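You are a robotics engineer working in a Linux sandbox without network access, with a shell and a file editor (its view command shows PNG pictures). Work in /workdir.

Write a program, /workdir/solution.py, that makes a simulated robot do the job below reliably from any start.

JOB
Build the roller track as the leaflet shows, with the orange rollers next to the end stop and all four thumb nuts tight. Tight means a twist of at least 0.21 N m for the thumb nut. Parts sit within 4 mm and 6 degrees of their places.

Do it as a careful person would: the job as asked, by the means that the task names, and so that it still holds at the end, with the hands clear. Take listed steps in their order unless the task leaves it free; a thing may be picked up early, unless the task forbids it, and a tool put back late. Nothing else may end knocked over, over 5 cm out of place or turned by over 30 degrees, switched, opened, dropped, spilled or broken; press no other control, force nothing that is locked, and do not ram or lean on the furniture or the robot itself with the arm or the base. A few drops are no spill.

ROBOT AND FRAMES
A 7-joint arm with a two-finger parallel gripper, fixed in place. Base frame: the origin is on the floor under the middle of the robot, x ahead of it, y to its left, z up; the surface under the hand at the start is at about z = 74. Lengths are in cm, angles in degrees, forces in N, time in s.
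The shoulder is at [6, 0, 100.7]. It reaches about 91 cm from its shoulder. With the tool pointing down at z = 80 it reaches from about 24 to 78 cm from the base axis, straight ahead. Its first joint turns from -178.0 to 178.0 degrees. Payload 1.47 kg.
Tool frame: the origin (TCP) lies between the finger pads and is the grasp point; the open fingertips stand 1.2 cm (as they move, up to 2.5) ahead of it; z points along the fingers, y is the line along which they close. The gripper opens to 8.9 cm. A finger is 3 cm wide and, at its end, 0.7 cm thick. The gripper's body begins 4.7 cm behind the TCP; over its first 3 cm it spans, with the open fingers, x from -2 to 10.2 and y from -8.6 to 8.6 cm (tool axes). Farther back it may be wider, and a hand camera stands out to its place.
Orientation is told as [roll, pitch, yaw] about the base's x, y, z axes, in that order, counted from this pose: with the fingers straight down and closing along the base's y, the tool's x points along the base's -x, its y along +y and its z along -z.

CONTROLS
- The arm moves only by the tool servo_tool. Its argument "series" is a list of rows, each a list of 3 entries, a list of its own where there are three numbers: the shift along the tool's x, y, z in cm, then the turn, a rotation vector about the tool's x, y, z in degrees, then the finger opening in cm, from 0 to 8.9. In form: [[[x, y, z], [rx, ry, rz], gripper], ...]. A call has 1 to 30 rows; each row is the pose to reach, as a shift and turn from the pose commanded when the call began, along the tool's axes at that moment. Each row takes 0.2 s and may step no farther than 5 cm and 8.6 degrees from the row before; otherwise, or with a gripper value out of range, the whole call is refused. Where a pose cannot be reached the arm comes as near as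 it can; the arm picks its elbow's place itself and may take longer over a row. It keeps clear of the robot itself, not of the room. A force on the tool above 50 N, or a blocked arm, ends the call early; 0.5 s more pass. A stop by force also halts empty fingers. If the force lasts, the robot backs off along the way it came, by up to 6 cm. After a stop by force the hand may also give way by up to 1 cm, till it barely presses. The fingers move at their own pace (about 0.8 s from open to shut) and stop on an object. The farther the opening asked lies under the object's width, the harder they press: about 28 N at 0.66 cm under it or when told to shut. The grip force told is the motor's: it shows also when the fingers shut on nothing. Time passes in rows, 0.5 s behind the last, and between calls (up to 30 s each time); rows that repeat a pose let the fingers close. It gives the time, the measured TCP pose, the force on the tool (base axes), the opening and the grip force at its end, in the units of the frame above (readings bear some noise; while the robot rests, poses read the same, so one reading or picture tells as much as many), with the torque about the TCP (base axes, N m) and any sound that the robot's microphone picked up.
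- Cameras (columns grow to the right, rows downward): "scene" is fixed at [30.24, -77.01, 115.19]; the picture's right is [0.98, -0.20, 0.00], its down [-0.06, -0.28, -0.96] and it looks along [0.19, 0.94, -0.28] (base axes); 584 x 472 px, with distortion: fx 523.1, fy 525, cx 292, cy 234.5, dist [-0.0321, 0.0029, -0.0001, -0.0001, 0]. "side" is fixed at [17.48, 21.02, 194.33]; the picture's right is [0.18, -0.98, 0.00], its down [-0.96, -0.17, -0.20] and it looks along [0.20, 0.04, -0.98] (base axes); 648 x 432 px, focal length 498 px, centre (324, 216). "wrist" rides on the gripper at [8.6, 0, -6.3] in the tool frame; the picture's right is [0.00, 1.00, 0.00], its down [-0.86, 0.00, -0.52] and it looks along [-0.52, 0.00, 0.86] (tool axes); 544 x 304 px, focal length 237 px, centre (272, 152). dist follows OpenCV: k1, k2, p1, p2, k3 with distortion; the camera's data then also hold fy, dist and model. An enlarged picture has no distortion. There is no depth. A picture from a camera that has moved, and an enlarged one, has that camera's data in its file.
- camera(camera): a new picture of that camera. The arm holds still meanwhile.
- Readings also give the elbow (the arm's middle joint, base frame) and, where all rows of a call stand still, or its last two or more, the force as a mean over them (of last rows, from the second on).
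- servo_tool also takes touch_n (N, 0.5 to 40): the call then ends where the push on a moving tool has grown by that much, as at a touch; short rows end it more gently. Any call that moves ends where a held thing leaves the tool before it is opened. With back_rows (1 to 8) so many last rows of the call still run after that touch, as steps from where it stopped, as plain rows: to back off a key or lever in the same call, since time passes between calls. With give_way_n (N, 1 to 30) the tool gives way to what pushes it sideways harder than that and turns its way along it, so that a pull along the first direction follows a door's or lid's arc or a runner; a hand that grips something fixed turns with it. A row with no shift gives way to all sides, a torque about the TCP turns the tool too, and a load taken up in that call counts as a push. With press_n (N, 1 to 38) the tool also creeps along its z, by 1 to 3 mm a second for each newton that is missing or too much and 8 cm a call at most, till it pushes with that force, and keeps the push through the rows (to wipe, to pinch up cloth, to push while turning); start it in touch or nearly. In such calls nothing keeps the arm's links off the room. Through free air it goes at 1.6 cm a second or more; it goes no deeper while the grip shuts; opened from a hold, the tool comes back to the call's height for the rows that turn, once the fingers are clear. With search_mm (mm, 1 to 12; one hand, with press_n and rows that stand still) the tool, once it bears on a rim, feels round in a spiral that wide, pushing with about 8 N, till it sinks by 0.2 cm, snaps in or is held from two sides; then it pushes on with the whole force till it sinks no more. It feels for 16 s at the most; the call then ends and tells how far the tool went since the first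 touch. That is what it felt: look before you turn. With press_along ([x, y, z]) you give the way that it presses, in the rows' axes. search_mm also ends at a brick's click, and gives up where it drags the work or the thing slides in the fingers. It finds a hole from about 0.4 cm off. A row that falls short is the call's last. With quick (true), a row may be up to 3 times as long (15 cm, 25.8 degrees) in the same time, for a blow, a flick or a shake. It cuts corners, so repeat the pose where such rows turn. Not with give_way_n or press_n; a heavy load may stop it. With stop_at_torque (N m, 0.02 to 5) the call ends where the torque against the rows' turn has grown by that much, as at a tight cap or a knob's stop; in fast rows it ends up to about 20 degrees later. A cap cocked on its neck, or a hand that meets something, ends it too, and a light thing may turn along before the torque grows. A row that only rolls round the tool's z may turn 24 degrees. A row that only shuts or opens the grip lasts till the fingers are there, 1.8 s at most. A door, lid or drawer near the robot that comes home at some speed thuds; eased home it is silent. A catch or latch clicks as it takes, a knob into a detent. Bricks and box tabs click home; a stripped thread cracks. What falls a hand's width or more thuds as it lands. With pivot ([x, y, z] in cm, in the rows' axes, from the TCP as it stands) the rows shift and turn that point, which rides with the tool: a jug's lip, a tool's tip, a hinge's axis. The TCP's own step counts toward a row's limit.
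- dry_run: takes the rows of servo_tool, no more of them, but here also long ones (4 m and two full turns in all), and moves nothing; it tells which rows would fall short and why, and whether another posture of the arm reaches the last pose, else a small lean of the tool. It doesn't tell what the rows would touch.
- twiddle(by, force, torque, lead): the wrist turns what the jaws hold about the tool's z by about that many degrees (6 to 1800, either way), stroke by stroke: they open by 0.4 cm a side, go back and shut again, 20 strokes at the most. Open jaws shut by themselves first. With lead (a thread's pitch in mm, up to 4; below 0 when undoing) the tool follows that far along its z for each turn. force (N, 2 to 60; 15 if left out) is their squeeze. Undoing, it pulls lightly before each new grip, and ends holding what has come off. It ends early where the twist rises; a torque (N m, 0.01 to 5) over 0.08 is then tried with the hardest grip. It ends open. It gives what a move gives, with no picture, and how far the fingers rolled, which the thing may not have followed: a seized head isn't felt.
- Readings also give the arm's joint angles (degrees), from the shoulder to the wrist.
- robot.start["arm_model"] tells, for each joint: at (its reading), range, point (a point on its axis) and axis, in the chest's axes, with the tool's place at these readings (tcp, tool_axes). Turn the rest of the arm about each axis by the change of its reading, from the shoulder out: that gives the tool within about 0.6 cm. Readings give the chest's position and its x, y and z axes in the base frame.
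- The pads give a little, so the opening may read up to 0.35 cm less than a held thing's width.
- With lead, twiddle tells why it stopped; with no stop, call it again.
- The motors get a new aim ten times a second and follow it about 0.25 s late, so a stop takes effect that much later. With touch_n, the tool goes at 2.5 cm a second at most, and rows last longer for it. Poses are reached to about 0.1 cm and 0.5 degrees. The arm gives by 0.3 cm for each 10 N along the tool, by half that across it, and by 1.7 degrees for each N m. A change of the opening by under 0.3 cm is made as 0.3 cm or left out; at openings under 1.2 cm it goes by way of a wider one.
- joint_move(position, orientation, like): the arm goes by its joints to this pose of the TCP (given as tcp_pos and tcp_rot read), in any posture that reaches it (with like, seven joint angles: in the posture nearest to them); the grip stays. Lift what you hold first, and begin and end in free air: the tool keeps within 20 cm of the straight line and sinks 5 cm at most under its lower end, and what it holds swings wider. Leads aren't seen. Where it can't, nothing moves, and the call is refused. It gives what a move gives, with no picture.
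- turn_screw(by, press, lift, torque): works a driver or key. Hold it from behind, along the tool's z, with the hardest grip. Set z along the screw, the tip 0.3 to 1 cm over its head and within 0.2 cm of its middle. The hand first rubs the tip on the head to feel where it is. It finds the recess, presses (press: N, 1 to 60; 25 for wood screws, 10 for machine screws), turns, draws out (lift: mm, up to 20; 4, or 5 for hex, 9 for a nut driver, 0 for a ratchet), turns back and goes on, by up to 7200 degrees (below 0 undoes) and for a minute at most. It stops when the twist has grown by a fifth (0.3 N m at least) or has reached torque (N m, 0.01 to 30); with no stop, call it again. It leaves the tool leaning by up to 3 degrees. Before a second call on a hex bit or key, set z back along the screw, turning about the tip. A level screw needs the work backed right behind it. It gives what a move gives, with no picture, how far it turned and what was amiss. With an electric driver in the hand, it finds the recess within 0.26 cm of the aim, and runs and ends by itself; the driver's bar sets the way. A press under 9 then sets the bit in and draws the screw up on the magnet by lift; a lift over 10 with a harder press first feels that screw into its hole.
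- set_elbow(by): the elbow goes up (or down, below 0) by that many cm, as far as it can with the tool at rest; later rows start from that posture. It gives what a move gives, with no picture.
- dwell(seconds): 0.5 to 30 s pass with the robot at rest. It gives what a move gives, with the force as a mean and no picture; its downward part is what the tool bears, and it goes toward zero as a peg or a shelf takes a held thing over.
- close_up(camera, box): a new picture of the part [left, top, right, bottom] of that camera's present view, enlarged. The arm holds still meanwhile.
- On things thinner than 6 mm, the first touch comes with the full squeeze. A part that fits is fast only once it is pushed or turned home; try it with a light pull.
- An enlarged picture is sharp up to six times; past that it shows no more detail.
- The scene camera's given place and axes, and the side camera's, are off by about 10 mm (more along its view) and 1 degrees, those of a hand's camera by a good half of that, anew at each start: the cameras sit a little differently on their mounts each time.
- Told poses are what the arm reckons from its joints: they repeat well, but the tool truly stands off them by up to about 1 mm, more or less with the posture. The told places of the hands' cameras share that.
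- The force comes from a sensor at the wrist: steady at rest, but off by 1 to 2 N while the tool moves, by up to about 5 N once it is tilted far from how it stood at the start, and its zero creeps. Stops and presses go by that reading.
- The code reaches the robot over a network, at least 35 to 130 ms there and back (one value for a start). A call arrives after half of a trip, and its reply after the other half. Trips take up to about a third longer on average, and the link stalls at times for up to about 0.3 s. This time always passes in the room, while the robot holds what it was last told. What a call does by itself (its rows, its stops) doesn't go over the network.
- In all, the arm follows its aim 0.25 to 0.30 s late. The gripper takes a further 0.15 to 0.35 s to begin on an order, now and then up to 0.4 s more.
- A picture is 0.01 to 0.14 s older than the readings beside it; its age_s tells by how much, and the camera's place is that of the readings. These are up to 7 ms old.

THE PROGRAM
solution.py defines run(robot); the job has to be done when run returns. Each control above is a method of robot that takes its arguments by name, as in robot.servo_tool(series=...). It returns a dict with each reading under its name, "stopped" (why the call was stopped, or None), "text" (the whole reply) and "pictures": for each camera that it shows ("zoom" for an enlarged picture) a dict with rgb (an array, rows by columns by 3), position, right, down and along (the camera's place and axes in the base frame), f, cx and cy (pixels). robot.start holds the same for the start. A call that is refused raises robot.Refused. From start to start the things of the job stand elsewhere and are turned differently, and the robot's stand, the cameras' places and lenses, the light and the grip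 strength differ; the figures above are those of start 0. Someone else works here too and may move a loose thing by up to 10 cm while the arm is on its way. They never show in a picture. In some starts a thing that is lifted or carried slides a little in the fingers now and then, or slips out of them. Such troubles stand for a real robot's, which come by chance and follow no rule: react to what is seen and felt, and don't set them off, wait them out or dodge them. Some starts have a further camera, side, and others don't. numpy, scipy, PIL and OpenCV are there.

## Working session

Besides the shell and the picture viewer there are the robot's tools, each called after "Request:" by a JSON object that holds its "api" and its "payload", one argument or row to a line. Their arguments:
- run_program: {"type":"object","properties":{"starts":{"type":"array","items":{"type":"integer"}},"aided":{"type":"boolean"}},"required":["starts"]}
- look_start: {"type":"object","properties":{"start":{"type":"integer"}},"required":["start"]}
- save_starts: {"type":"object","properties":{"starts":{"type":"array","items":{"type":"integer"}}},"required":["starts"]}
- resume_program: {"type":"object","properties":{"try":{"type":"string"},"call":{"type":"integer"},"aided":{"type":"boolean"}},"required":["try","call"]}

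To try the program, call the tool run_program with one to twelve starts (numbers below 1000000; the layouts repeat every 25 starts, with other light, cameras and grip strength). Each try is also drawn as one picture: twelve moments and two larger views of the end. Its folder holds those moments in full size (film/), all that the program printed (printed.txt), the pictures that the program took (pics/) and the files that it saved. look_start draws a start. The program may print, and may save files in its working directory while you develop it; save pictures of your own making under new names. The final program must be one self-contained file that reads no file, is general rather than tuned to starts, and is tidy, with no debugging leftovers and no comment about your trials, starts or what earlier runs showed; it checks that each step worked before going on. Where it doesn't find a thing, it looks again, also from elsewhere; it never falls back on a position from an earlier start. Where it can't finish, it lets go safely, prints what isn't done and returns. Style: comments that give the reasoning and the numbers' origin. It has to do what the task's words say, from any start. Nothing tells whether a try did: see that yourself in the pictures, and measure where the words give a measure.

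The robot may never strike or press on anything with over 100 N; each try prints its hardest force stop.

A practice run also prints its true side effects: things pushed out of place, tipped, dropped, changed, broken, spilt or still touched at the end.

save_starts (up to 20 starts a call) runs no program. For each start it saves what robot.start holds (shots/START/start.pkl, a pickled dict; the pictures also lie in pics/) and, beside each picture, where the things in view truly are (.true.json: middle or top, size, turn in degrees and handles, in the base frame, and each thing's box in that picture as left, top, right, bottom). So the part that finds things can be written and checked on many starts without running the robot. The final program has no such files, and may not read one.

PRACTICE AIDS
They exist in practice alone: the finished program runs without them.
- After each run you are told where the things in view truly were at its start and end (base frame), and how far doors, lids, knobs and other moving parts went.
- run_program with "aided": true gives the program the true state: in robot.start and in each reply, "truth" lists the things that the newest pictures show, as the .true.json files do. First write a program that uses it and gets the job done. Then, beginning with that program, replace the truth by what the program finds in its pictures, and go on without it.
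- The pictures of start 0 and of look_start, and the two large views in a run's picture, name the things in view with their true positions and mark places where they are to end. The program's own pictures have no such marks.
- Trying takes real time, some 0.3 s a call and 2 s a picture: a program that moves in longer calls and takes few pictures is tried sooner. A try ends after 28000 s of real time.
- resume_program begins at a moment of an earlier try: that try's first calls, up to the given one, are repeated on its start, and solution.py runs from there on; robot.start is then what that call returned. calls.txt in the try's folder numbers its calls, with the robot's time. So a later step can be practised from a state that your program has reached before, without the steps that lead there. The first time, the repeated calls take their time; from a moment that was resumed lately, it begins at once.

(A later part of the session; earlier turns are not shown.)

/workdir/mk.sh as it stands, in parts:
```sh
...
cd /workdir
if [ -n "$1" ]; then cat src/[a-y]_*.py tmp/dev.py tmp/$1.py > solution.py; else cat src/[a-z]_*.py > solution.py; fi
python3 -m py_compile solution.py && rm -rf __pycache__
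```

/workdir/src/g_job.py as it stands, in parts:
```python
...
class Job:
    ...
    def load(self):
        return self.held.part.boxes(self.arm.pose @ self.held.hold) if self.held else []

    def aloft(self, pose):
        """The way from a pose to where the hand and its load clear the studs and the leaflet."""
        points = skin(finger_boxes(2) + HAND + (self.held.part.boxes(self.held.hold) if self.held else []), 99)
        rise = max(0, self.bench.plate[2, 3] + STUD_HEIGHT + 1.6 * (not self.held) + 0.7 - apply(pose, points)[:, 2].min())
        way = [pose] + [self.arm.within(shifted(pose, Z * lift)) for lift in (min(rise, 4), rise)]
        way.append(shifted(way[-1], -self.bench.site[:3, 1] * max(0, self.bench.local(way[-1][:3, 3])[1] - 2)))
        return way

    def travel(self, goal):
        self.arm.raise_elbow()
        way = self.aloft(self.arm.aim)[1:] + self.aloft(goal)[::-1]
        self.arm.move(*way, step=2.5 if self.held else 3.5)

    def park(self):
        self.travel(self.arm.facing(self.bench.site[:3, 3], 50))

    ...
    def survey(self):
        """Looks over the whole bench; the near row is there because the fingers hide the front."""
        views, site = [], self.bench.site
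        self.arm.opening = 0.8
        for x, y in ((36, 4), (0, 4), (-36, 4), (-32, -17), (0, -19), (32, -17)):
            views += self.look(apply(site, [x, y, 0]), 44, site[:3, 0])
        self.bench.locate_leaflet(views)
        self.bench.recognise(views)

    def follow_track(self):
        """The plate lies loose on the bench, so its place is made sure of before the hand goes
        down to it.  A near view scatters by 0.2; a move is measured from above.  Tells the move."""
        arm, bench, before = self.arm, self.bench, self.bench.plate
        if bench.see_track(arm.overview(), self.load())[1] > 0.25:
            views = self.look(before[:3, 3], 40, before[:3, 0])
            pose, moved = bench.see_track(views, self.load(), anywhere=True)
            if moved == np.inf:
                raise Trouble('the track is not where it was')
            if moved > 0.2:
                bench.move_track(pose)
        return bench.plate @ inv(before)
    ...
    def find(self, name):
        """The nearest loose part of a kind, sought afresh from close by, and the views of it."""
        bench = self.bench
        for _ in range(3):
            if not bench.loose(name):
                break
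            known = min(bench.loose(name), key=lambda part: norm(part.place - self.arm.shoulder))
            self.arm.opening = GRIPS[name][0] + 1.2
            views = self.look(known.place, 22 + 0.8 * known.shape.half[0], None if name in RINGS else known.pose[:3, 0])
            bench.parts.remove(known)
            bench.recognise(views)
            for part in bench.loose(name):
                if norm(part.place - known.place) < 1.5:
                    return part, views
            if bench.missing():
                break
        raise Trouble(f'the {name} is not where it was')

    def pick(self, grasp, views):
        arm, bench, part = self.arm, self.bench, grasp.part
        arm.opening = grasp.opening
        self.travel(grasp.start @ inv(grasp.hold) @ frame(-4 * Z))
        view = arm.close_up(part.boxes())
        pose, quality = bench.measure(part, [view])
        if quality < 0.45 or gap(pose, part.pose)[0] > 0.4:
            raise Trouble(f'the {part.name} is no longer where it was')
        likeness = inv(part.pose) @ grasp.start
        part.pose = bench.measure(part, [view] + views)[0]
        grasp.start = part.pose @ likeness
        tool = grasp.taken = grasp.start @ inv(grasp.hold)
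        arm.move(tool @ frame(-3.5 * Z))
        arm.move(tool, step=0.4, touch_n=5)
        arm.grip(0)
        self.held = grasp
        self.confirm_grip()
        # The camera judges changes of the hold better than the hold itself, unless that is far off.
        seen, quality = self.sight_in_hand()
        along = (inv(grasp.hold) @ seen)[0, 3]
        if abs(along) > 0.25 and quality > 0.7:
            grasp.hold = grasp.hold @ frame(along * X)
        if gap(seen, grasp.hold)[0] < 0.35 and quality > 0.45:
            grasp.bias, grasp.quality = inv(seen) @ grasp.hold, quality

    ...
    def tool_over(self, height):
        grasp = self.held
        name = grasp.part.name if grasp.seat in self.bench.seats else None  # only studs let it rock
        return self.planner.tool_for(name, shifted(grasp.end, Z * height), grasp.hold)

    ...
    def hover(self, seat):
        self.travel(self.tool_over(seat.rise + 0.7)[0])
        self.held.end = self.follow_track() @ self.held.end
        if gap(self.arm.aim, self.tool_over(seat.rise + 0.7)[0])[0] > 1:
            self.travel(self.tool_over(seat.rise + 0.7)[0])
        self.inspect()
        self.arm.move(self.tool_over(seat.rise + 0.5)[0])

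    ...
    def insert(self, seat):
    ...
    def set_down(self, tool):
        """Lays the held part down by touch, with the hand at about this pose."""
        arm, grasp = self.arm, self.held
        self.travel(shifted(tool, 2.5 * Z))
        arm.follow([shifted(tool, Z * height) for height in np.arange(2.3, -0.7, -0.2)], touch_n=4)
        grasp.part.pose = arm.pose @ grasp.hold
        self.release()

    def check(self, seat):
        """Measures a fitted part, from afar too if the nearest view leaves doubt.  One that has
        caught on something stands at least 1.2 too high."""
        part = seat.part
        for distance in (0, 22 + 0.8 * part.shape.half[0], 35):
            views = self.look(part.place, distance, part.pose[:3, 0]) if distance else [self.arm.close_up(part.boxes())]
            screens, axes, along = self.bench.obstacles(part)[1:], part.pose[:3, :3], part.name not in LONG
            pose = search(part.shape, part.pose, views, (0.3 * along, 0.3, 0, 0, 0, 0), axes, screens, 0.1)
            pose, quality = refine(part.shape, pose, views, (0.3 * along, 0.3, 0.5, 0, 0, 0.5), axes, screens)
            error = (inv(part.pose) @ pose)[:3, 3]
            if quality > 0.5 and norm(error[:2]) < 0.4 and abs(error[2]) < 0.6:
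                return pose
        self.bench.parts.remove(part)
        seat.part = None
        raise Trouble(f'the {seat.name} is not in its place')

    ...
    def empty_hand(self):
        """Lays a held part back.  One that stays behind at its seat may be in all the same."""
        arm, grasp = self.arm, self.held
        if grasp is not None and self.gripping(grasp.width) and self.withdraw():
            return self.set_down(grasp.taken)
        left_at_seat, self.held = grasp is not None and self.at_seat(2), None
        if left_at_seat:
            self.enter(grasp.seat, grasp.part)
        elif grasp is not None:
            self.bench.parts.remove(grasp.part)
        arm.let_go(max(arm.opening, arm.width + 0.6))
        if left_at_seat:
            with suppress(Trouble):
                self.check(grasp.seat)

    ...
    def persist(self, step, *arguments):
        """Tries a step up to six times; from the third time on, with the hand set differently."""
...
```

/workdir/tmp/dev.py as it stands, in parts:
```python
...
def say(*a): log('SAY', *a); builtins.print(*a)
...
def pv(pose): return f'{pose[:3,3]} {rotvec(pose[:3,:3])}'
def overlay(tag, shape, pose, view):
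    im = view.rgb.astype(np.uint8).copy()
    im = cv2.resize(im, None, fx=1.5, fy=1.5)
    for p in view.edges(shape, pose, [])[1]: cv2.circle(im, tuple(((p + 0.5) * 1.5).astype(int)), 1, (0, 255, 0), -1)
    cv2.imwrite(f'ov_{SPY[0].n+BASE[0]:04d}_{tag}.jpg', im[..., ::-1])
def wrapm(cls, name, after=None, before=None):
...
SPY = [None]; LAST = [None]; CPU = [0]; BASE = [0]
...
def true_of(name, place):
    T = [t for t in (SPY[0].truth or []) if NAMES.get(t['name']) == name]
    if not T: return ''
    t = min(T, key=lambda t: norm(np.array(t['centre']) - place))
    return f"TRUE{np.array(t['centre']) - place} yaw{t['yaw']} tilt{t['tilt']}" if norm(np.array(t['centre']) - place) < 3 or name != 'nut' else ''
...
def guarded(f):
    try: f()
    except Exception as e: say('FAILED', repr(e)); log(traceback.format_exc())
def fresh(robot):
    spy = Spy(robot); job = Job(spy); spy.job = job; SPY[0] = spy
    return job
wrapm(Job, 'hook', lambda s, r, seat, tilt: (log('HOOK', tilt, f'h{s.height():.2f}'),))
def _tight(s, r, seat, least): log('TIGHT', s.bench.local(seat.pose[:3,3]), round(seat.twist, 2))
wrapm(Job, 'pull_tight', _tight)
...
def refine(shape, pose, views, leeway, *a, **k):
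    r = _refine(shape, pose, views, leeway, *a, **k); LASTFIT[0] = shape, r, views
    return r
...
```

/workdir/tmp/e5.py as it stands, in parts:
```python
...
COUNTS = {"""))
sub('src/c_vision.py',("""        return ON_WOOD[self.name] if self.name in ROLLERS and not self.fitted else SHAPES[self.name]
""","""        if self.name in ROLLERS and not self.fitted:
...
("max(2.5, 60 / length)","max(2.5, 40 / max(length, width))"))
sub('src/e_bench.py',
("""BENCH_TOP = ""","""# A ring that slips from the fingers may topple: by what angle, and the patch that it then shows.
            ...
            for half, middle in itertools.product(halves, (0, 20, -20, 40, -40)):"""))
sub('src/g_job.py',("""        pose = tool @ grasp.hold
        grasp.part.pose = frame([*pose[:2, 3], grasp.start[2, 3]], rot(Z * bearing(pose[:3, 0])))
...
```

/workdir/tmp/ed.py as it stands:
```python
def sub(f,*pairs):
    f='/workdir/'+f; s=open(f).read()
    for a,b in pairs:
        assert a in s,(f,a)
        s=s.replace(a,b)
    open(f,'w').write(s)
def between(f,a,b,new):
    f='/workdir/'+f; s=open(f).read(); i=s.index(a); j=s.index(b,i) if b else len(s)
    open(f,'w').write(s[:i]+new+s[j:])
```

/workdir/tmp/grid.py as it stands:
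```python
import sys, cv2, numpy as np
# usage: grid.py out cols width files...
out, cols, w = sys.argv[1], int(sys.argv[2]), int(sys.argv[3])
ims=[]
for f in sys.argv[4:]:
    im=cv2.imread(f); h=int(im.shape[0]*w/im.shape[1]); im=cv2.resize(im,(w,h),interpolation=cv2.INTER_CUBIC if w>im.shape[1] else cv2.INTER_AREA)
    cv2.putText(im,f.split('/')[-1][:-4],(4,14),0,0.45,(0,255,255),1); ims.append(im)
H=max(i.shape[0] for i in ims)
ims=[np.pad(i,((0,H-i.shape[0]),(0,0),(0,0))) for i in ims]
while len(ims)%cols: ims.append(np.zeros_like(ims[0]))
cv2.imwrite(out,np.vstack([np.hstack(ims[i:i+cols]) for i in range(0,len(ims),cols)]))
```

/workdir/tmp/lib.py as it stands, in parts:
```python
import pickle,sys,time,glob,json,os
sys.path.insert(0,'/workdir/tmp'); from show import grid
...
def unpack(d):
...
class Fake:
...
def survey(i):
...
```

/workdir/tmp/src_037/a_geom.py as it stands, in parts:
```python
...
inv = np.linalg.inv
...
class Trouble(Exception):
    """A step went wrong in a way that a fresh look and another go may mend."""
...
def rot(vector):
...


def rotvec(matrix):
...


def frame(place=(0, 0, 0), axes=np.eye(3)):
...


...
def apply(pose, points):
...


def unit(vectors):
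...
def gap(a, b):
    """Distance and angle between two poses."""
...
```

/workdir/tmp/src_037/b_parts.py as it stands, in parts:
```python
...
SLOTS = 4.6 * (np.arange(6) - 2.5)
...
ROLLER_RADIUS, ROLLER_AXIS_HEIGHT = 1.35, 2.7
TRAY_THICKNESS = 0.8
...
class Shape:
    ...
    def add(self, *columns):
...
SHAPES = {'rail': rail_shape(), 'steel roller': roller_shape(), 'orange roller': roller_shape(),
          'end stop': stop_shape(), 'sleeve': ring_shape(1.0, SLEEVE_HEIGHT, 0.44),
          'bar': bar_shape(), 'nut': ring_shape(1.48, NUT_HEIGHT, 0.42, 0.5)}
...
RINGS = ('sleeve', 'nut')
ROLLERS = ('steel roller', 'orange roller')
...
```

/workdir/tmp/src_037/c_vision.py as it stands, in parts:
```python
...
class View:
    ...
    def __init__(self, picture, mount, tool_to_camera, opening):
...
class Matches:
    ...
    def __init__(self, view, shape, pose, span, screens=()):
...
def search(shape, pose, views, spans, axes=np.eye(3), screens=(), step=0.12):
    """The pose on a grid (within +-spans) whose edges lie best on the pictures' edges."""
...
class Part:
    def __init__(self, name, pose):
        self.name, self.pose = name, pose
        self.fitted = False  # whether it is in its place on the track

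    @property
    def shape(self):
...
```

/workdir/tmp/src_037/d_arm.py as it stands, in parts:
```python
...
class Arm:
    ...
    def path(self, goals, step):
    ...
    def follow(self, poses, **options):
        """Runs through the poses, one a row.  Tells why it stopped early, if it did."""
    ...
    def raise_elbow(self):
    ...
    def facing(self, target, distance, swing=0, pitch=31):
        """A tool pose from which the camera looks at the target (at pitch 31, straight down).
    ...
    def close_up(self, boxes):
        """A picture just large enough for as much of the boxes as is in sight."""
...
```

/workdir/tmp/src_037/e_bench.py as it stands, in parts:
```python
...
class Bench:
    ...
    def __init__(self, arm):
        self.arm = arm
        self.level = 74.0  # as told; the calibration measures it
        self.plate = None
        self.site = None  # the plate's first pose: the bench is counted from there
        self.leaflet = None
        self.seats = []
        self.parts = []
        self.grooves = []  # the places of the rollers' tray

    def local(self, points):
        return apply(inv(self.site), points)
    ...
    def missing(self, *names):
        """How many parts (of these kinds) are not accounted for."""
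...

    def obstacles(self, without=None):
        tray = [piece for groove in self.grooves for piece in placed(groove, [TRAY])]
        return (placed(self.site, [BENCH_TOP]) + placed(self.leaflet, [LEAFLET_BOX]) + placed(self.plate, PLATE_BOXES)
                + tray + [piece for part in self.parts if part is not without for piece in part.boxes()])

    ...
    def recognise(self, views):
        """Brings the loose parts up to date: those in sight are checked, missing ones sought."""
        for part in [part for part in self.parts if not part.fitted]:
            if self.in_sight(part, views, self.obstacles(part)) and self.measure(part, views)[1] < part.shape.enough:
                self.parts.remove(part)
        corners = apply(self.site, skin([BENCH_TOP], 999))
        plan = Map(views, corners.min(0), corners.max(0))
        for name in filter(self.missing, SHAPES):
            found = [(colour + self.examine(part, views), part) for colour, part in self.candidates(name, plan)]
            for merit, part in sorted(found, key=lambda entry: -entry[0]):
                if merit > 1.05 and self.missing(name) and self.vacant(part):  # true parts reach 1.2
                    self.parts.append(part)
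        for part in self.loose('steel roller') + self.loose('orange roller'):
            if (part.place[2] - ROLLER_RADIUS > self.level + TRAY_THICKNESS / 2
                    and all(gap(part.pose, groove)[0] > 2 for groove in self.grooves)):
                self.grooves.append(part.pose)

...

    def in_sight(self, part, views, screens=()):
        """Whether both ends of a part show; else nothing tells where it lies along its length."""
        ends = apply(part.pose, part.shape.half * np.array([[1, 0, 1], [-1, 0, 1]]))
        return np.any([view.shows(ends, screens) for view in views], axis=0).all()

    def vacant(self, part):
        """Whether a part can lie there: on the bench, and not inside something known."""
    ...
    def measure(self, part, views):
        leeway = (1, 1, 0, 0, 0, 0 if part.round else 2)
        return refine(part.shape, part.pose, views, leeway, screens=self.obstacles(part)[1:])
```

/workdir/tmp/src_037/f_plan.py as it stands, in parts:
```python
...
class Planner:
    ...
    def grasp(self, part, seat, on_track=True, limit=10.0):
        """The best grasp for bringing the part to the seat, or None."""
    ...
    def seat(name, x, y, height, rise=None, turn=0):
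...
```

```bash
cd /workdir && cat tmp/rep.py && cat tmp/x2.py && ls runs/038_start54/state_* && sed -n 176,184p runs/038_start54/calls.txt | cut -c1-120
```

```text
exec(open('/workdir/tmp/lib.py').read())
import re
class Replay:
    def __init__(s, run):
        s.dir = '/workdir/runs/' + run; s.i = int(run.split('start')[1])
        calls = [l.split() for l in open(s.dir + '/calls.txt') if l[0].isdigit()]
        ups = [int(c[0]) for c in calls if c[3] == 'close_up']
        pics = sorted(glob.glob(s.dir + '/pics/*_zoom.png'), key=lambda f: int(os.path.basename(f).split('_')[0]))
        ups = ups[len(ups) - len(pics):]
        s.pics = dict(zip(ups, pics)); s.log = open(s.dir + '/log.txt').read().split('\n')
        s.width = {int(m[1]): float(m[2]) for l in s.log if (m := re.match(r'  #(\d+) .* w([\d.]+) g', l))}
        s.states = [(s.log[k-1].split('[')[0][5:].strip(), int(l.split()[1])) for k, l in enumerate(s.log) if l.startswith('STATE')]
        s.truth = {}
        for f in glob.glob(f'/workdir/shots/{s.i % 25}/pics/*.true.json'):
            T = json.load(open(f)); T = T if isinstance(T, list) else T['things']
            for t in T:
                if t['name'] in NAMES: s.truth[tuple(t['centre'])] = t
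    def job(s, n):
        d = pickle.load(open(f'{s.dir}/state_{n}.pkl', 'rb'))
        class R: start = d['start']; Refused = KeyError
        job = Job(R()); job.arm.__dict__.update(d['arm']); b = job.bench
        b.plate, b.level, b.grooves = d['plate'], d['level'], d['grooves']
        for p in d['parts']:
            b.parts.append(Part(p['name'], p['pose'])); b.parts[-1].__dict__.update(p)
        b.site = d.get('site', b.plate); b.leaflet = d.get('leaflet', b.site @ frame((0, 19, -0.8))); job.seats = b.seats = leaflet_steps(b.plate); s.arm = job.arm
        for seat in b.seats:
            for p in b.parts:
                if p.fitted and p.name == seat.name and norm(p.place - seat.pose[:3,3]) < 1.2: seat.part = p
        return job
    def view(s, n):
        p = json.load(open(s.pics[n][:-3] + 'json')); p['rgb'] = cv2.imread(s.pics[n])[..., ::-1]
        return View(p, s.arm.mount, s.arm.tool_to_camera, s.width[max(k for k in s.width if k < n)])
    def after(s, n, count): return [s.view(k) for k in sorted(s.pics) if k > n][:count] if 0 else [s.view(k) for k in [k for k in sorted(s.pics) if k > n][:count]]
    def true(s, name, place):
        T = [np.array(t['centre']) for t in s.truth.values() if NAMES[t['name']] == name]
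        return min(T, key=lambda c: norm(c - place))
def draw(view, shape, pose, scale=1.5):
    im = cv2.resize(view.rgb.astype(np.uint8), None, fx=scale, fy=scale)
    for p in view.edges(shape, pose, [])[1]: cv2.circle(im, tuple(((p + 0.5) * scale).astype(int)), 1, (0, 255, 0), -1)
    return im
def show(ims, cols=2, out='/workdir/tmp/g.png'):
    ims = list(ims); h, w = ims[0].shape[:2]; ims = [cv2.resize(i, (w, h)) for i in ims]
    ims += [np.zeros_like(ims[0])] * (-len(ims) % cols)
    cv2.imwrite(out, np.vstack([np.hstack(ims[k:k+cols]) for k in range(0, len(ims), cols)])[..., ::-1])
def inhand(r):
    """(name, hold, [calls]) for each grasp of a run"""
    out=[]; last=0
    for l in r.log:
        if (m:=re.match(r'  #(\d+) ',l)): last=int(m[1])
        if (m:=re.match(r'PLAN (.*) at .* p(\S+) tip\[(.*?)\]',l)):
            name=m[1]; p=float(m[2]); tip=np.array(m[3].split(),float)
            h=min((w[1] for w in holds(name)), key=lambda h: abs(np.degrees(np.arcsin(inv(h)[2,0]))-p)+norm(apply(inv(h),[0,0,2.5])-tip))
            out.append((name,h,[]))
        if l.startswith('INSPECT') and out:
            n=last+1
            if n in r.pics and n not in out[-1][2]: out[-1][2].append(n)
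    return [o for o in out if o[2]]
def run(robot):
    job = load(robot, '/workdir/runs/033_start34/state_253.pkl')
    arm, bench = job.arm, job.bench
    def stand(name):
        for _ in range(6):
            part, views = job.find(name)
            say('FOUND', name, bench.local(part.place), round(part.pose[2,2]), true_of(name, part.place))
            if part.upright: return part, views
            grasp = job.planner.errand(part)
            job.pick(grasp, views); job.set_down(grasp.end @ inv(grasp.hold))
        raise Trouble('no')
    def topple(name, pitch):
        part, views = job.persist(stand, name)
        job.pick(job.planner.grasp(part, [s for s in bench.seats if s.name == name][0]), views)
        spot = bench.free_places(part)[0][:3, 3] + Z * 6
        job.travel(frame(spot, tool_axes(arm.outward(spot) + 40, pitch)))
        arm.grip(5); job.held = None; bench.parts.remove(part); arm.reading = arm.robot.dwell(seconds=2)
        for p in bench.loose(name): p.fitted = True
        bench.recognise(job.look(spot - Z * 6, 30))
        if bench.missing(): say('survey'); job.survey()
    def go():
        for name, pitch in (('sleeve', 55), ('sleeve', 40), ('sleeve', 55), ('nut', 55), ('nut', 45), ('nut', 30), ('nut', 58), ('nut', 15)):
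            say('---', name, pitch); job.persist(topple, name, pitch); job.persist(stand, name)
    guarded(go)
runs/038_start54/state_105.pkl
runs/038_start54/state_127.pkl
runs/038_start54/state_147.pkl
runs/038_start54/state_167.pkl
runs/038_start54/state_224.pkl
runs/038_start54/state_258.pkl
runs/038_start54/state_294.pkl
runs/038_start54/state_330.pkl
runs/038_start54/state_367.pkl
runs/038_start54/state_61.pkl
runs/038_start54/state_84.pkl
176 358.2 s servo_tool
177 360.0 s servo_tool
178 360.1 s close_up
179 361.4 s set_elbow
180 367.6 s servo_tool
181 369.5 s servo_tool
182 371.5 s servo_tool
183 371.6 s close_up
184 373.0 s set_elbow
```

```bash
cd /workdir && python3 - <<'E'
import sys; sys.path.insert(0,'tmp')
from ed import *
sub('src/c_vision.py',
("""        self.fitted = False  # whether it is in its place on the track
""","""        self.fitted = False  # whether it is in its place on the track
        self.askew = False  # whether it has come down on other things, so at any height and slope
"""))
sub('src/e_bench.py',
("""        self.grooves = []  # the places of the rollers' tray
""","""        self.grooves = []  # the places of the rollers' tray
        self.last_seen = {}  # for each kind of part, where one went missing
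"""),
("""    def obstacles(self, without=None):""","""    def forget(self, part):
        self.parts.remove(part)
        self.last_seen[part.name] = part.place

    def obstacles(self, without=None):"""),
("""< part.shape.enough:
                self.parts.remove(part)""","""< part.shape.enough:
                self.forget(part)"""),
("""            if (part.place[2] - ROLLER_RADIUS > self.level + TRAY_THICKNESS / 2
                    and all(gap(part.pose, groove)[0] > 2 for groove in self.grooves)):
""","""            if (len(self.grooves) < len(SLOTS) and abs(self.local(part.place)[2] - ROLLER_RADIUS) < 0.4
                    and all(gap(part.pose, groove)[0] > 2 for groove in self.grooves)):
"""),
("""    def in_sight(self, part""","""    def recognise_fallen(self, name, place, views):
        \"\"\"Seeks a long part that has come down on other things within 12 of a place.  The first
        view, from above, shows where it may lie; the others add its height and its slope.\"\"\"
        shape, guesses, found = Part(name, None).shape, [], []
        for heading, across in itertools.product(range(0, 180, 10), range(-12, 13, 3)):
            pose = frame(place, rot(Z * heading)) @ frame(across * Y)
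            pose = search(shape, pose, views[:1], (12, 1.5, 0, 0, 0, 5), pose[:3, :3], step=0.25)
            guesses.append(refine(shape, pose, views[:1], (1, 1, 1, 0, 3, 2), pose[:3, :3]))
        for pose, _ in sorted(guesses, key=lambda guess: -guess[1])[:25]:
            part, sight = Part(name, pose), unit(views[0].eye - pose[:3, 3])
            part.askew = True
            part.pose = search(shape, pose, views, (0.5, 0.25, 3.5, 0, 20, 2), np.c_[pose[:3, :2], sight], step=0.25)
            part.pose, quality = self.measure(part, views)
            if quality > shape.enough and self.vacant(part):
                found.append((quality, part))
        if found:
            self.parts.append(max(found, key=lambda entry: entry[0])[1])

    def in_sight(self, part"""),
("""        leeway = (1, 1, 0, 0, 0, 0 if part.round else 2)
        return refine(part.shape, part.pose, views, leeway, screens=self.obstacles(part)[1:])
""","""        screens = self.obstacles(part)[1:]
        if part.askew:
            leeway = (1, 1, 0.5, 2 * (part.name not in ROLLERS), 2, 2)
            return refine(part.shape, part.pose, views, leeway, part.pose[:3, :3], screens)
        return refine(part.shape, part.pose, views, (1, 1, 0, 0, 0, 0 if part.round else 2), screens=screens)
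"""))
sub('src/g_job.py',
("""        self.bench.recognise(views)

    def follow_track""","""        self.bench.recognise(views)
        for name, place in list(self.bench.last_seen.items()):
            if self.bench.missing(name) and name not in RINGS:
                self.seek_fallen(name, np.r_[place[:2], self.bench.level + 3.5])  # midway up the track

    def seek_fallen(self, name, place):
        arm, views, reach = self.arm, [], 10 + SHAPES[name].half[0]
        for swing, pitch in ((0, 31), (70, 5), (-70, 5)):
            self.travel(arm.facing(place, 15 + reach, swing, pitch))
            views.append(arm.close_up([(frame(place), np.array([reach, reach, 0]))]))
        self.bench.recognise_fallen(name, place, views)

    def follow_track"""),
("""            bench.parts.remove(known)
""","""            if not known.askew:
                bench.forget(known)
"""),
("""        self.held = grasp
""","""        self.held, part.askew = grasp, False
"""),
("""        self.bench.parts.remove(part)
        seat.part = None""","""        self.bench.forget(part)
        seat.part = None"""),
("""            self.bench.parts.remove(grasp.part)
""","""            grasp.part.pose = arm.pose @ grasp.hold
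            self.bench.forget(grasp.part)
"""))
sub('tmp/dev.py',("def _tight(","""def _fallen0(s, name, place, views): pickle.dump((name, place, views, [p.__dict__ for p in s.parts], s.plate, s.site, s.leaflet, s.grooves, s.level, SPY[0].truth), open(f'fallen_{SPY[0].n+BASE[0]}.pkl', 'wb'))
def _fallen(s, r, name, place, views):
    p = s.parts[-1]
    if p.askew:
        say('FALLEN', name, pv(inv(s.site) @ p.pose), true_of(name, p.place), f'cpu{CPU[0]:.0f}')
        for k, v in enumerate(views): overlay(f'fallen{k}', p.shape, p.pose, v)
    else: say('FALLEN none', f'cpu{CPU[0]:.0f}')
wrapm(Bench, 'recognise_fallen', _fallen, _fallen0)
def _tight("""))
E
sed -i 's/SPY\[0\].truth), open(f.fallen/SPY[0].truth), open(f'"'"'fallen/; s/pickle.dump((name, place, views,/pickle.dump((name, place, [v.__dict__ for v in views],/' tmp/dev.py
cat > tmp/x3.py <<'E'
def run(robot):
    job = load(robot, '/workdir/runs/038_start54/state_224.pkl')
    arm, bench = job.arm, job.bench
    def go():
        job.seek_fallen('steel roller', apply(bench.site, [3, 0, 2.7]))
        job.persist(job.complete, bench.seats[5])
        job.park()
    guarded(go)
E
./mk.sh x3
```

```text
(no output)
```

Request:
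{"api": "resume_program", "payload": {
  "try": "038_start54",
  "call": 224,
  "aided": true
}}

```text
start 54: the program ran to its end; ended at 524 s after 39 calls; force stops 0; side effects: none; picture: runs/039_start54/film.png
truly, at the start (base frame, cm): slotted side rail middle [60.7, 8.6, 75.8], turned 6.0 degrees; guide bar middle [62.6, 19.9, 74.8], turned 1.0 degrees; slotted side rail middle [70.5, 15.5, 75.8], turned 0.0 degrees; guide bar middle [63.8, 26.2, 74.8], turned -7.0 degrees; steel roller middle [49.4, -53.4, 76.2], turned 0.0 degrees; steel roller middle [60.0, -51.9, 76.2], turned 0.0 degrees; steel roller middle [65.4, -51.1, 76.2], turned 0.0 degrees; steel roller middle [76.1, -49.6, 76.2], turned 0.0 degrees; brake roller middle [54.7, -52.7, 76.2], turned 0.0 degrees; brake roller middle [70.7, -50.4, 76.2], turned 0.0 degrees; spacer sleeve middle [48.3, -10.6, 75.5], turned 86.0 degrees; spacer sleeve middle [42.4, -2.8, 75.5], turned 151.0 degrees; spacer sleeve middle [54.7, -3.2, 75.5], turned -63.0 degrees; spacer sleeve middle [53.0, -33.5, 75.5], turned 9.0 degrees; end stop middle [49.9, -27.1, 77.1], turned 75.0 degrees; thumb nut middle [47.9, 1.1, 74.8], turned 143.0 degrees
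truly, at the end (base frame, cm): slotted side rail middle [77.1, -14.0, 76.6], turned 90.0 degrees; guide bar middle [62.6, 19.9, 74.8], turned 1.0 degrees; slotted side rail middle [60.0, -14.0, 76.6], turned -90.0 degrees; guide bar middle [63.8, 26.2, 74.8], turned -7.0 degrees; steel roller middle [68.6, -2.5, 77.5], turned -90.0 degrees; steel roller middle [68.6, -7.1, 77.5], turned -90.0 degrees; steel roller middle [68.6, -11.6, 77.5], turned -90.0 degrees; steel roller middle [68.6, -16.3, 77.5], turned -90.0 degrees; brake roller middle [54.7, -52.7, 76.2], turned 134.0 degrees; brake roller middle [70.7, -50.4, 76.2], turned 134.0 degrees; spacer sleeve middle [48.3, -10.6, 75.5], turned 86.0 degrees; spacer sleeve middle [42.4, -2.8, 75.5], turned 151.0 degrees; spacer sleeve middle [54.7, -3.2, 75.5], turned -63.0 degrees; spacer sleeve middle [53.0, -33.5, 75.5], turned 9.0 degrees; end stop middle [49.9, -27.1, 77.1], turned 75.0 degrees; thumb nut middle [47.9, 1.1, 74.8], turned 143.0 degrees
FALLEN steel roller [ 1.3  -1.4   3.25] [-13.31  10.37  99.93] TRUE[ 0.03  0.15 -0.06] yaw-99.0 tilt105 cpu63
[240] Trouble: the steel roller is no longer where it was
```

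```bash
cd /workdir && cut -c1-150 runs/039_start54/log.txt | grep -v set_e; python3 tmp/grid.py tmp/g.png 3 520 runs/039_start54/ov_*fallen*.jpg runs/039_start54/ov_*hover*.jpg
```

```text
  #226 t419 servo 20  p[ 1.86 -3.92 27.12] F[-0.7, 0.4, -1.0] M[-0.07, -0.17, -0.01] w0.79 g0.1 J[3, 6, -19, 114, 4, 29, -3] 
  #228 t424 servo 21  p[-3.23  2.48 26.55] F[-0.5, 0.4, -1.1] M[-0.05, -0.1, -0.01] w0.79 g0.1 J[-6, 34, -8, 64, 9, 76, -69] 
  #230 t430 servo 28  p[ 9.64 -1.01 26.61] F[-0.8, 0.1, -0.7] M[-0.05, -0.13, 0.01] w0.79 g0.0 J[0, 38, -33, 63, 16, 78, 57] 
SAY FALLEN steel roller [ 1.3  -1.4   3.25] [-13.31  10.37  99.93] TRUE[ 0.03  0.15 -0.06] yaw-99.0 tilt105 cpu63
==== steel roller [2.3 0.  2.7]
STATE 231
  #233 t466 servo 13  p[-2.73 -2.13 22.91] F[-0.7, 0.3, -1.0] M[-0.15, -0.12, 0.05] w3.89 g0.1 J[20, 24, -25, 92, -23, 60, 87] 
RECOGNISE 19 cpu0.3
PLAN steel roller at [ 1.3  -1.4   3.25] p10 tip[-3.9   0.   -0.59] r4/0 sw25/16 o3.9000000000000004 cpu3.3
  #239 t477 servo 26  p[ 2.33 -4.65 10.12] F[-0.7, 0.2, -0.8] M[-0.02, -0.1, -0.01] w3.89 g0.1 J[-14, 37, -4, 84, 4, 66, -28] 
MEASURE steel roller loose [-0.3   0.   -0.32] [ 0.   -0.76 -0.86] q0.76 TRUE[ 0.03  0.15 -0.06] yaw-99.0 tilt105
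SAY [240] Trouble: the steel roller is no longer where it was
  #241 t479 servo 4  p[ 2.33 -4.64 10.14] F[-0.8, 0.1, -0.7] M[-0.02, -0.12, -0.01] w4.48 g0.0 J[-14, 37, -4, 84, 4, 66, -28] 
  #242 t481 servo 7  p[ 2.57 -4.23 14.11] F[-0.4, 0.2, -0.7] M[-0.04, -0.06, -0.01] w4.48 g0.0 J[-14, 36, -4, 79, 4, 72, -28] 
==== steel roller [2.3 0.  2.7]
STATE 242
  #243 t486 servo 25  p[-2.68 -2.14 22.9 ] F[-0.6, -0.2, -0.8] M[-0.05, -0.1, 0.04] w3.89 g0.0 J[20, 24, -25, 92, -23, 60, 87] 
RECOGNISE 19 cpu0.5
PLAN steel roller at [ 1.3  -1.4   3.25] p10 tip[-3.9   0.   -0.59] r4/0 sw25/16 o3.9000000000000004 cpu3.5
  #249 t498 servo 26  p[ 2.38 -4.69 10.12] F[-0.5, 0.1, -1.0] M[-0.01, -0.07, -0.02] w3.89 g0.1 J[-14, 37, -4, 84, 4, 66, -28] 
MEASURE steel roller loose [-0.27 -0.   -0.27] [ 0.   -0.72 -0.62] q0.81 TRUE[ 0.03  0.15 -0.06] yaw-99.0 tilt105
  #251 t500 servo 4  p[ 2.34 -4.67  9.61] F[-0.7, 0.3, -0.8] M[-0.04, -0.1, -0.01] w3.89 g0.0 J[-14, 37, -4, 84, 4, 65, -28] 
  #252 t502 servo 12 {'touch_n': 5} p[ 2.05 -5.02  6.16] F[-1.0, 0.2, -0.8] M[-0.02, -0.13, -0.02] w3.89 g0.0 J[-14, 39, -3, 87, 4, 61, -28] 
  #253 t505 servo 4  p[ 2.04 -5.02  6.17] F[-1.2, 0.7, -0.8] M[-0.02, -0.13, -0.04] w2.75 g27.4 J[-14, 39, -3, 87, 4, 61, -28] 
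INSPECT steel roller [-0.   -0.04 -0.04] [-0.    0.   -0.12] q0.77 TRUE[ 0.02  0.04 -0.06] yaw-99.0 tilt105
  #255 t509 servo 18  p[ 2.37 -4.31  7.56] F[-0.9, 0.1, -2.7] M[-0.02, -0.09, -0.01] w2.75 g27.9 J[-13, 30, -4, 104, 8, 37, -22] 
TRACK  [-0.04  0.    0.  ] [ 0.    0.   -0.11] q0.77 max0.07 cpu0.1
INSPECT steel roller [0.   0.02 0.01] [-0.   0.  -0.1] q0.71 TRUE[ 0.11 -0.01 -0.05] yaw-91.0 tilt90
  #258 t511 servo 4  p[ 2.28 -4.33  7.28] F[-0.8, -0.1, -2.5] M[0.0, -0.08, 0.0] w2.75 g27.4 J[-13, 29, -4, 105, 8, 36, -22] 
  #259 t515 servo 18 {'touch_n': 5} p[ 2.27 -4.31  4.64] F[-0.9, 0.5, -1.2] M[-0.04, -0.24, 0.02] w2.75 g28.1 J[-13, 32, -3, 106, 8, 32, -22] stopped 
LOWER h0.09 [0.03 0.03]
  #260 t517 servo 4  p[ 2.27 -4.3   4.64] F[-1.1, 0.4, -0.9] M[-0.07, -0.19, -0.01] w3.31 g0.0 J[-13, 32, -3, 105, 8, 33, -22] 
  #261 t519 servo 7  p[ 2.31 -4.94  8.52] F[-0.9, 0.2, -0.9] M[-0.03, -0.18, -0.01] w3.31 g0.1 J[-13, 27, -4, 106, 8, 37, -22] 
MEASURE steel roller fitted [0.06 0.03 0.09] [ 0.    0.   -0.01] q0.87 1 TRUE[ 0.13  0.05 -0.01] yaw-90.0 tilt90
  #263 t524 servo 18  p[-0.89 -3.84 40.13] F[-0.9, 0.3, -1.0] M[-0.06, -0.21, -0.01] w3.31 g0.0 J[-8, 1, -5, 98, 0, 50, 0] 
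```

View /workdir/tmp/g.png

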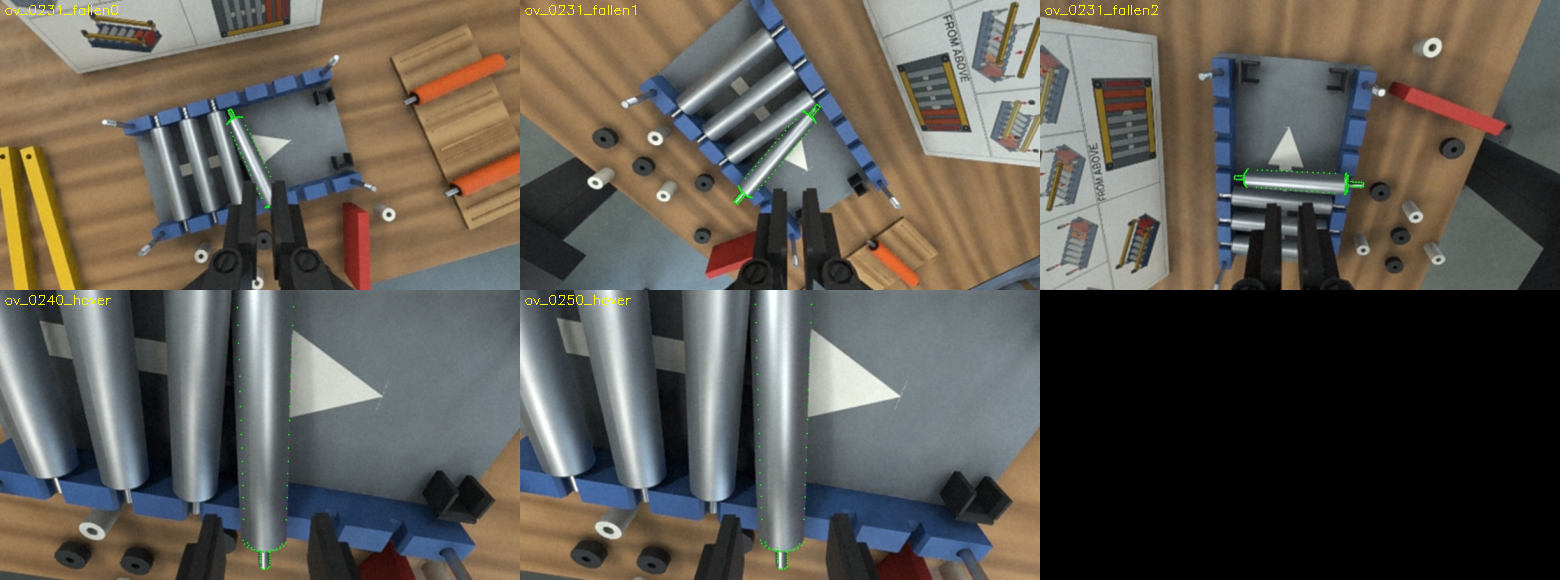

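```bash
cd /workdir && python3 - <<'E'
import sys; sys.path.insert(0,'tmp')
from ed import *
sub('src/e_bench.py',
("""        screens = self.obstacles(part)[1:]
        if part.askew:
            leeway = (1, 1, 0.5, 2 * (part.name not in ROLLERS), 2, 2)
            return refine(part.shape, part.pose, views, leeway, part.pose[:3, :3], screens)
        return refine(part.shape, part.pose, views, (1, 1, 0, 0, 0, 0 if part.round else 2), screens=screens)
""","""        leeway = (1, 1, 0, 0, 0, 0 if part.round else 2)
        return refine(part.shape, part.pose, views, leeway, screens=self.obstacles(part)[1:])
"""))
between('src/e_bench.py',"        shape, guesses, found =","    def in_sight",'''        shape, guesses, least, best = Part(name, None).shape, [], 0.55, None
        for heading, across in itertools.product(range(0, 180, 10), range(-12, 13, 3)):
            pose = frame(place, rot(Z * heading)) @ frame(across * Y)
            pose = search(shape, pose, views[:1], (12, 1.5, 0, 0, 0, 5), pose[:3, :3], step=0.25)
            guesses.append(refine(shape, pose, views[:1], (1, 1, 1, 0, 3, 2), pose[:3, :3]))
        for pose, _ in sorted(guesses, key=lambda guess: -guess[1])[:25]:
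            axes, sight = pose[:3, :3], unit(views[0].eye - pose[:3, 3])
            pose = search(shape, pose, views, (0.5, 0.25, 3.5, 0, 20, 2), np.c_[axes[:, :2], sight], step=0.25)
            pose, quality = refine(shape, pose, views, (1, 1, 1, 2 * (name not in ROLLERS), 2, 2), axes, self.obstacles()[1:])
            if quality > least and self.vacant(Part(name, pose)):
                least, best = quality, Part(name, pose, askew=True)
        if best is not None:
            self.parts.append(best)

''')
sub('src/c_vision.py',("""    def __init__(self, name, pose):
        self.name, self.pose = name, pose
        self.fitted""","""    def __init__(self, name, pose, askew=False):
        self.name, self.pose = name, pose
        self.fitted"""),("self.askew = False  #","self.askew = askew  #"))
E
cat > tmp/inj.py <<'E'
def inject(job, names, seed, lo=0.3, hi=1.0):
    rng = np.random.default_rng(seed); done = set(); hover = job.hover; arm = job.arm
    def dropping(seat):
        if seat.name not in names or id(seat) in done: return hover(seat)
        done.add(id(seat)); goal = job.tool_over(seat.rise + 0.7)[0]; arm.raise_elbow()
        poses = arm.path(job.aloft(arm.aim)[1:] + job.aloft(goal)[::-1], 2.5)
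        k = int(rng.uniform(lo, hi) * len(poses)); share = k / len(poses)
        if k > 24: arm.follow(poses[:k - 24]); poses, k = poses[k - 24:], 24
        poses = (poses + [poses[-1]] * 5)[:k + 4]; rows = []
        for j, pose in enumerate(poses):
            c = inv(arm.aim) @ pose; rows.append([c[:3, 3].tolist(), rotvec(c[:3, :3]).tolist(), 0.0 if j < k - 1 else job.held.width + 0.7])
        arm.reading = arm.robot.servo_tool(series=rows); arm.aim = arm.pose; arm.opening = job.held.width + 0.7
        arm.reading = arm.robot.dwell(seconds=1)
        say('DROP', seat.name, f'{share:.2f}', job.bench.local((arm.pose @ job.held.hold)[:3, 3]))
        raise Trouble('dropped')
    job.hover = dropping
def seed_of(robot): return int(robot.start['pictures']['wrist']['rgb'].astype(int).sum())
E
cat tmp/inj.py - > tmp/x4.py <<'E'
def run(robot):
    job = fresh(robot); inject(job, ROLLERS, seed_of(robot), 0.35)
    def go():
        job.persist(job.bench.locate_plate); job.persist(job.survey)
        for seat in job.bench.seats[:8]: job.persist(job.complete, seat)
        say('ALL IN')
    guarded(go); job.park()
E
./mk.sh x4
```

```text
(no output)
```

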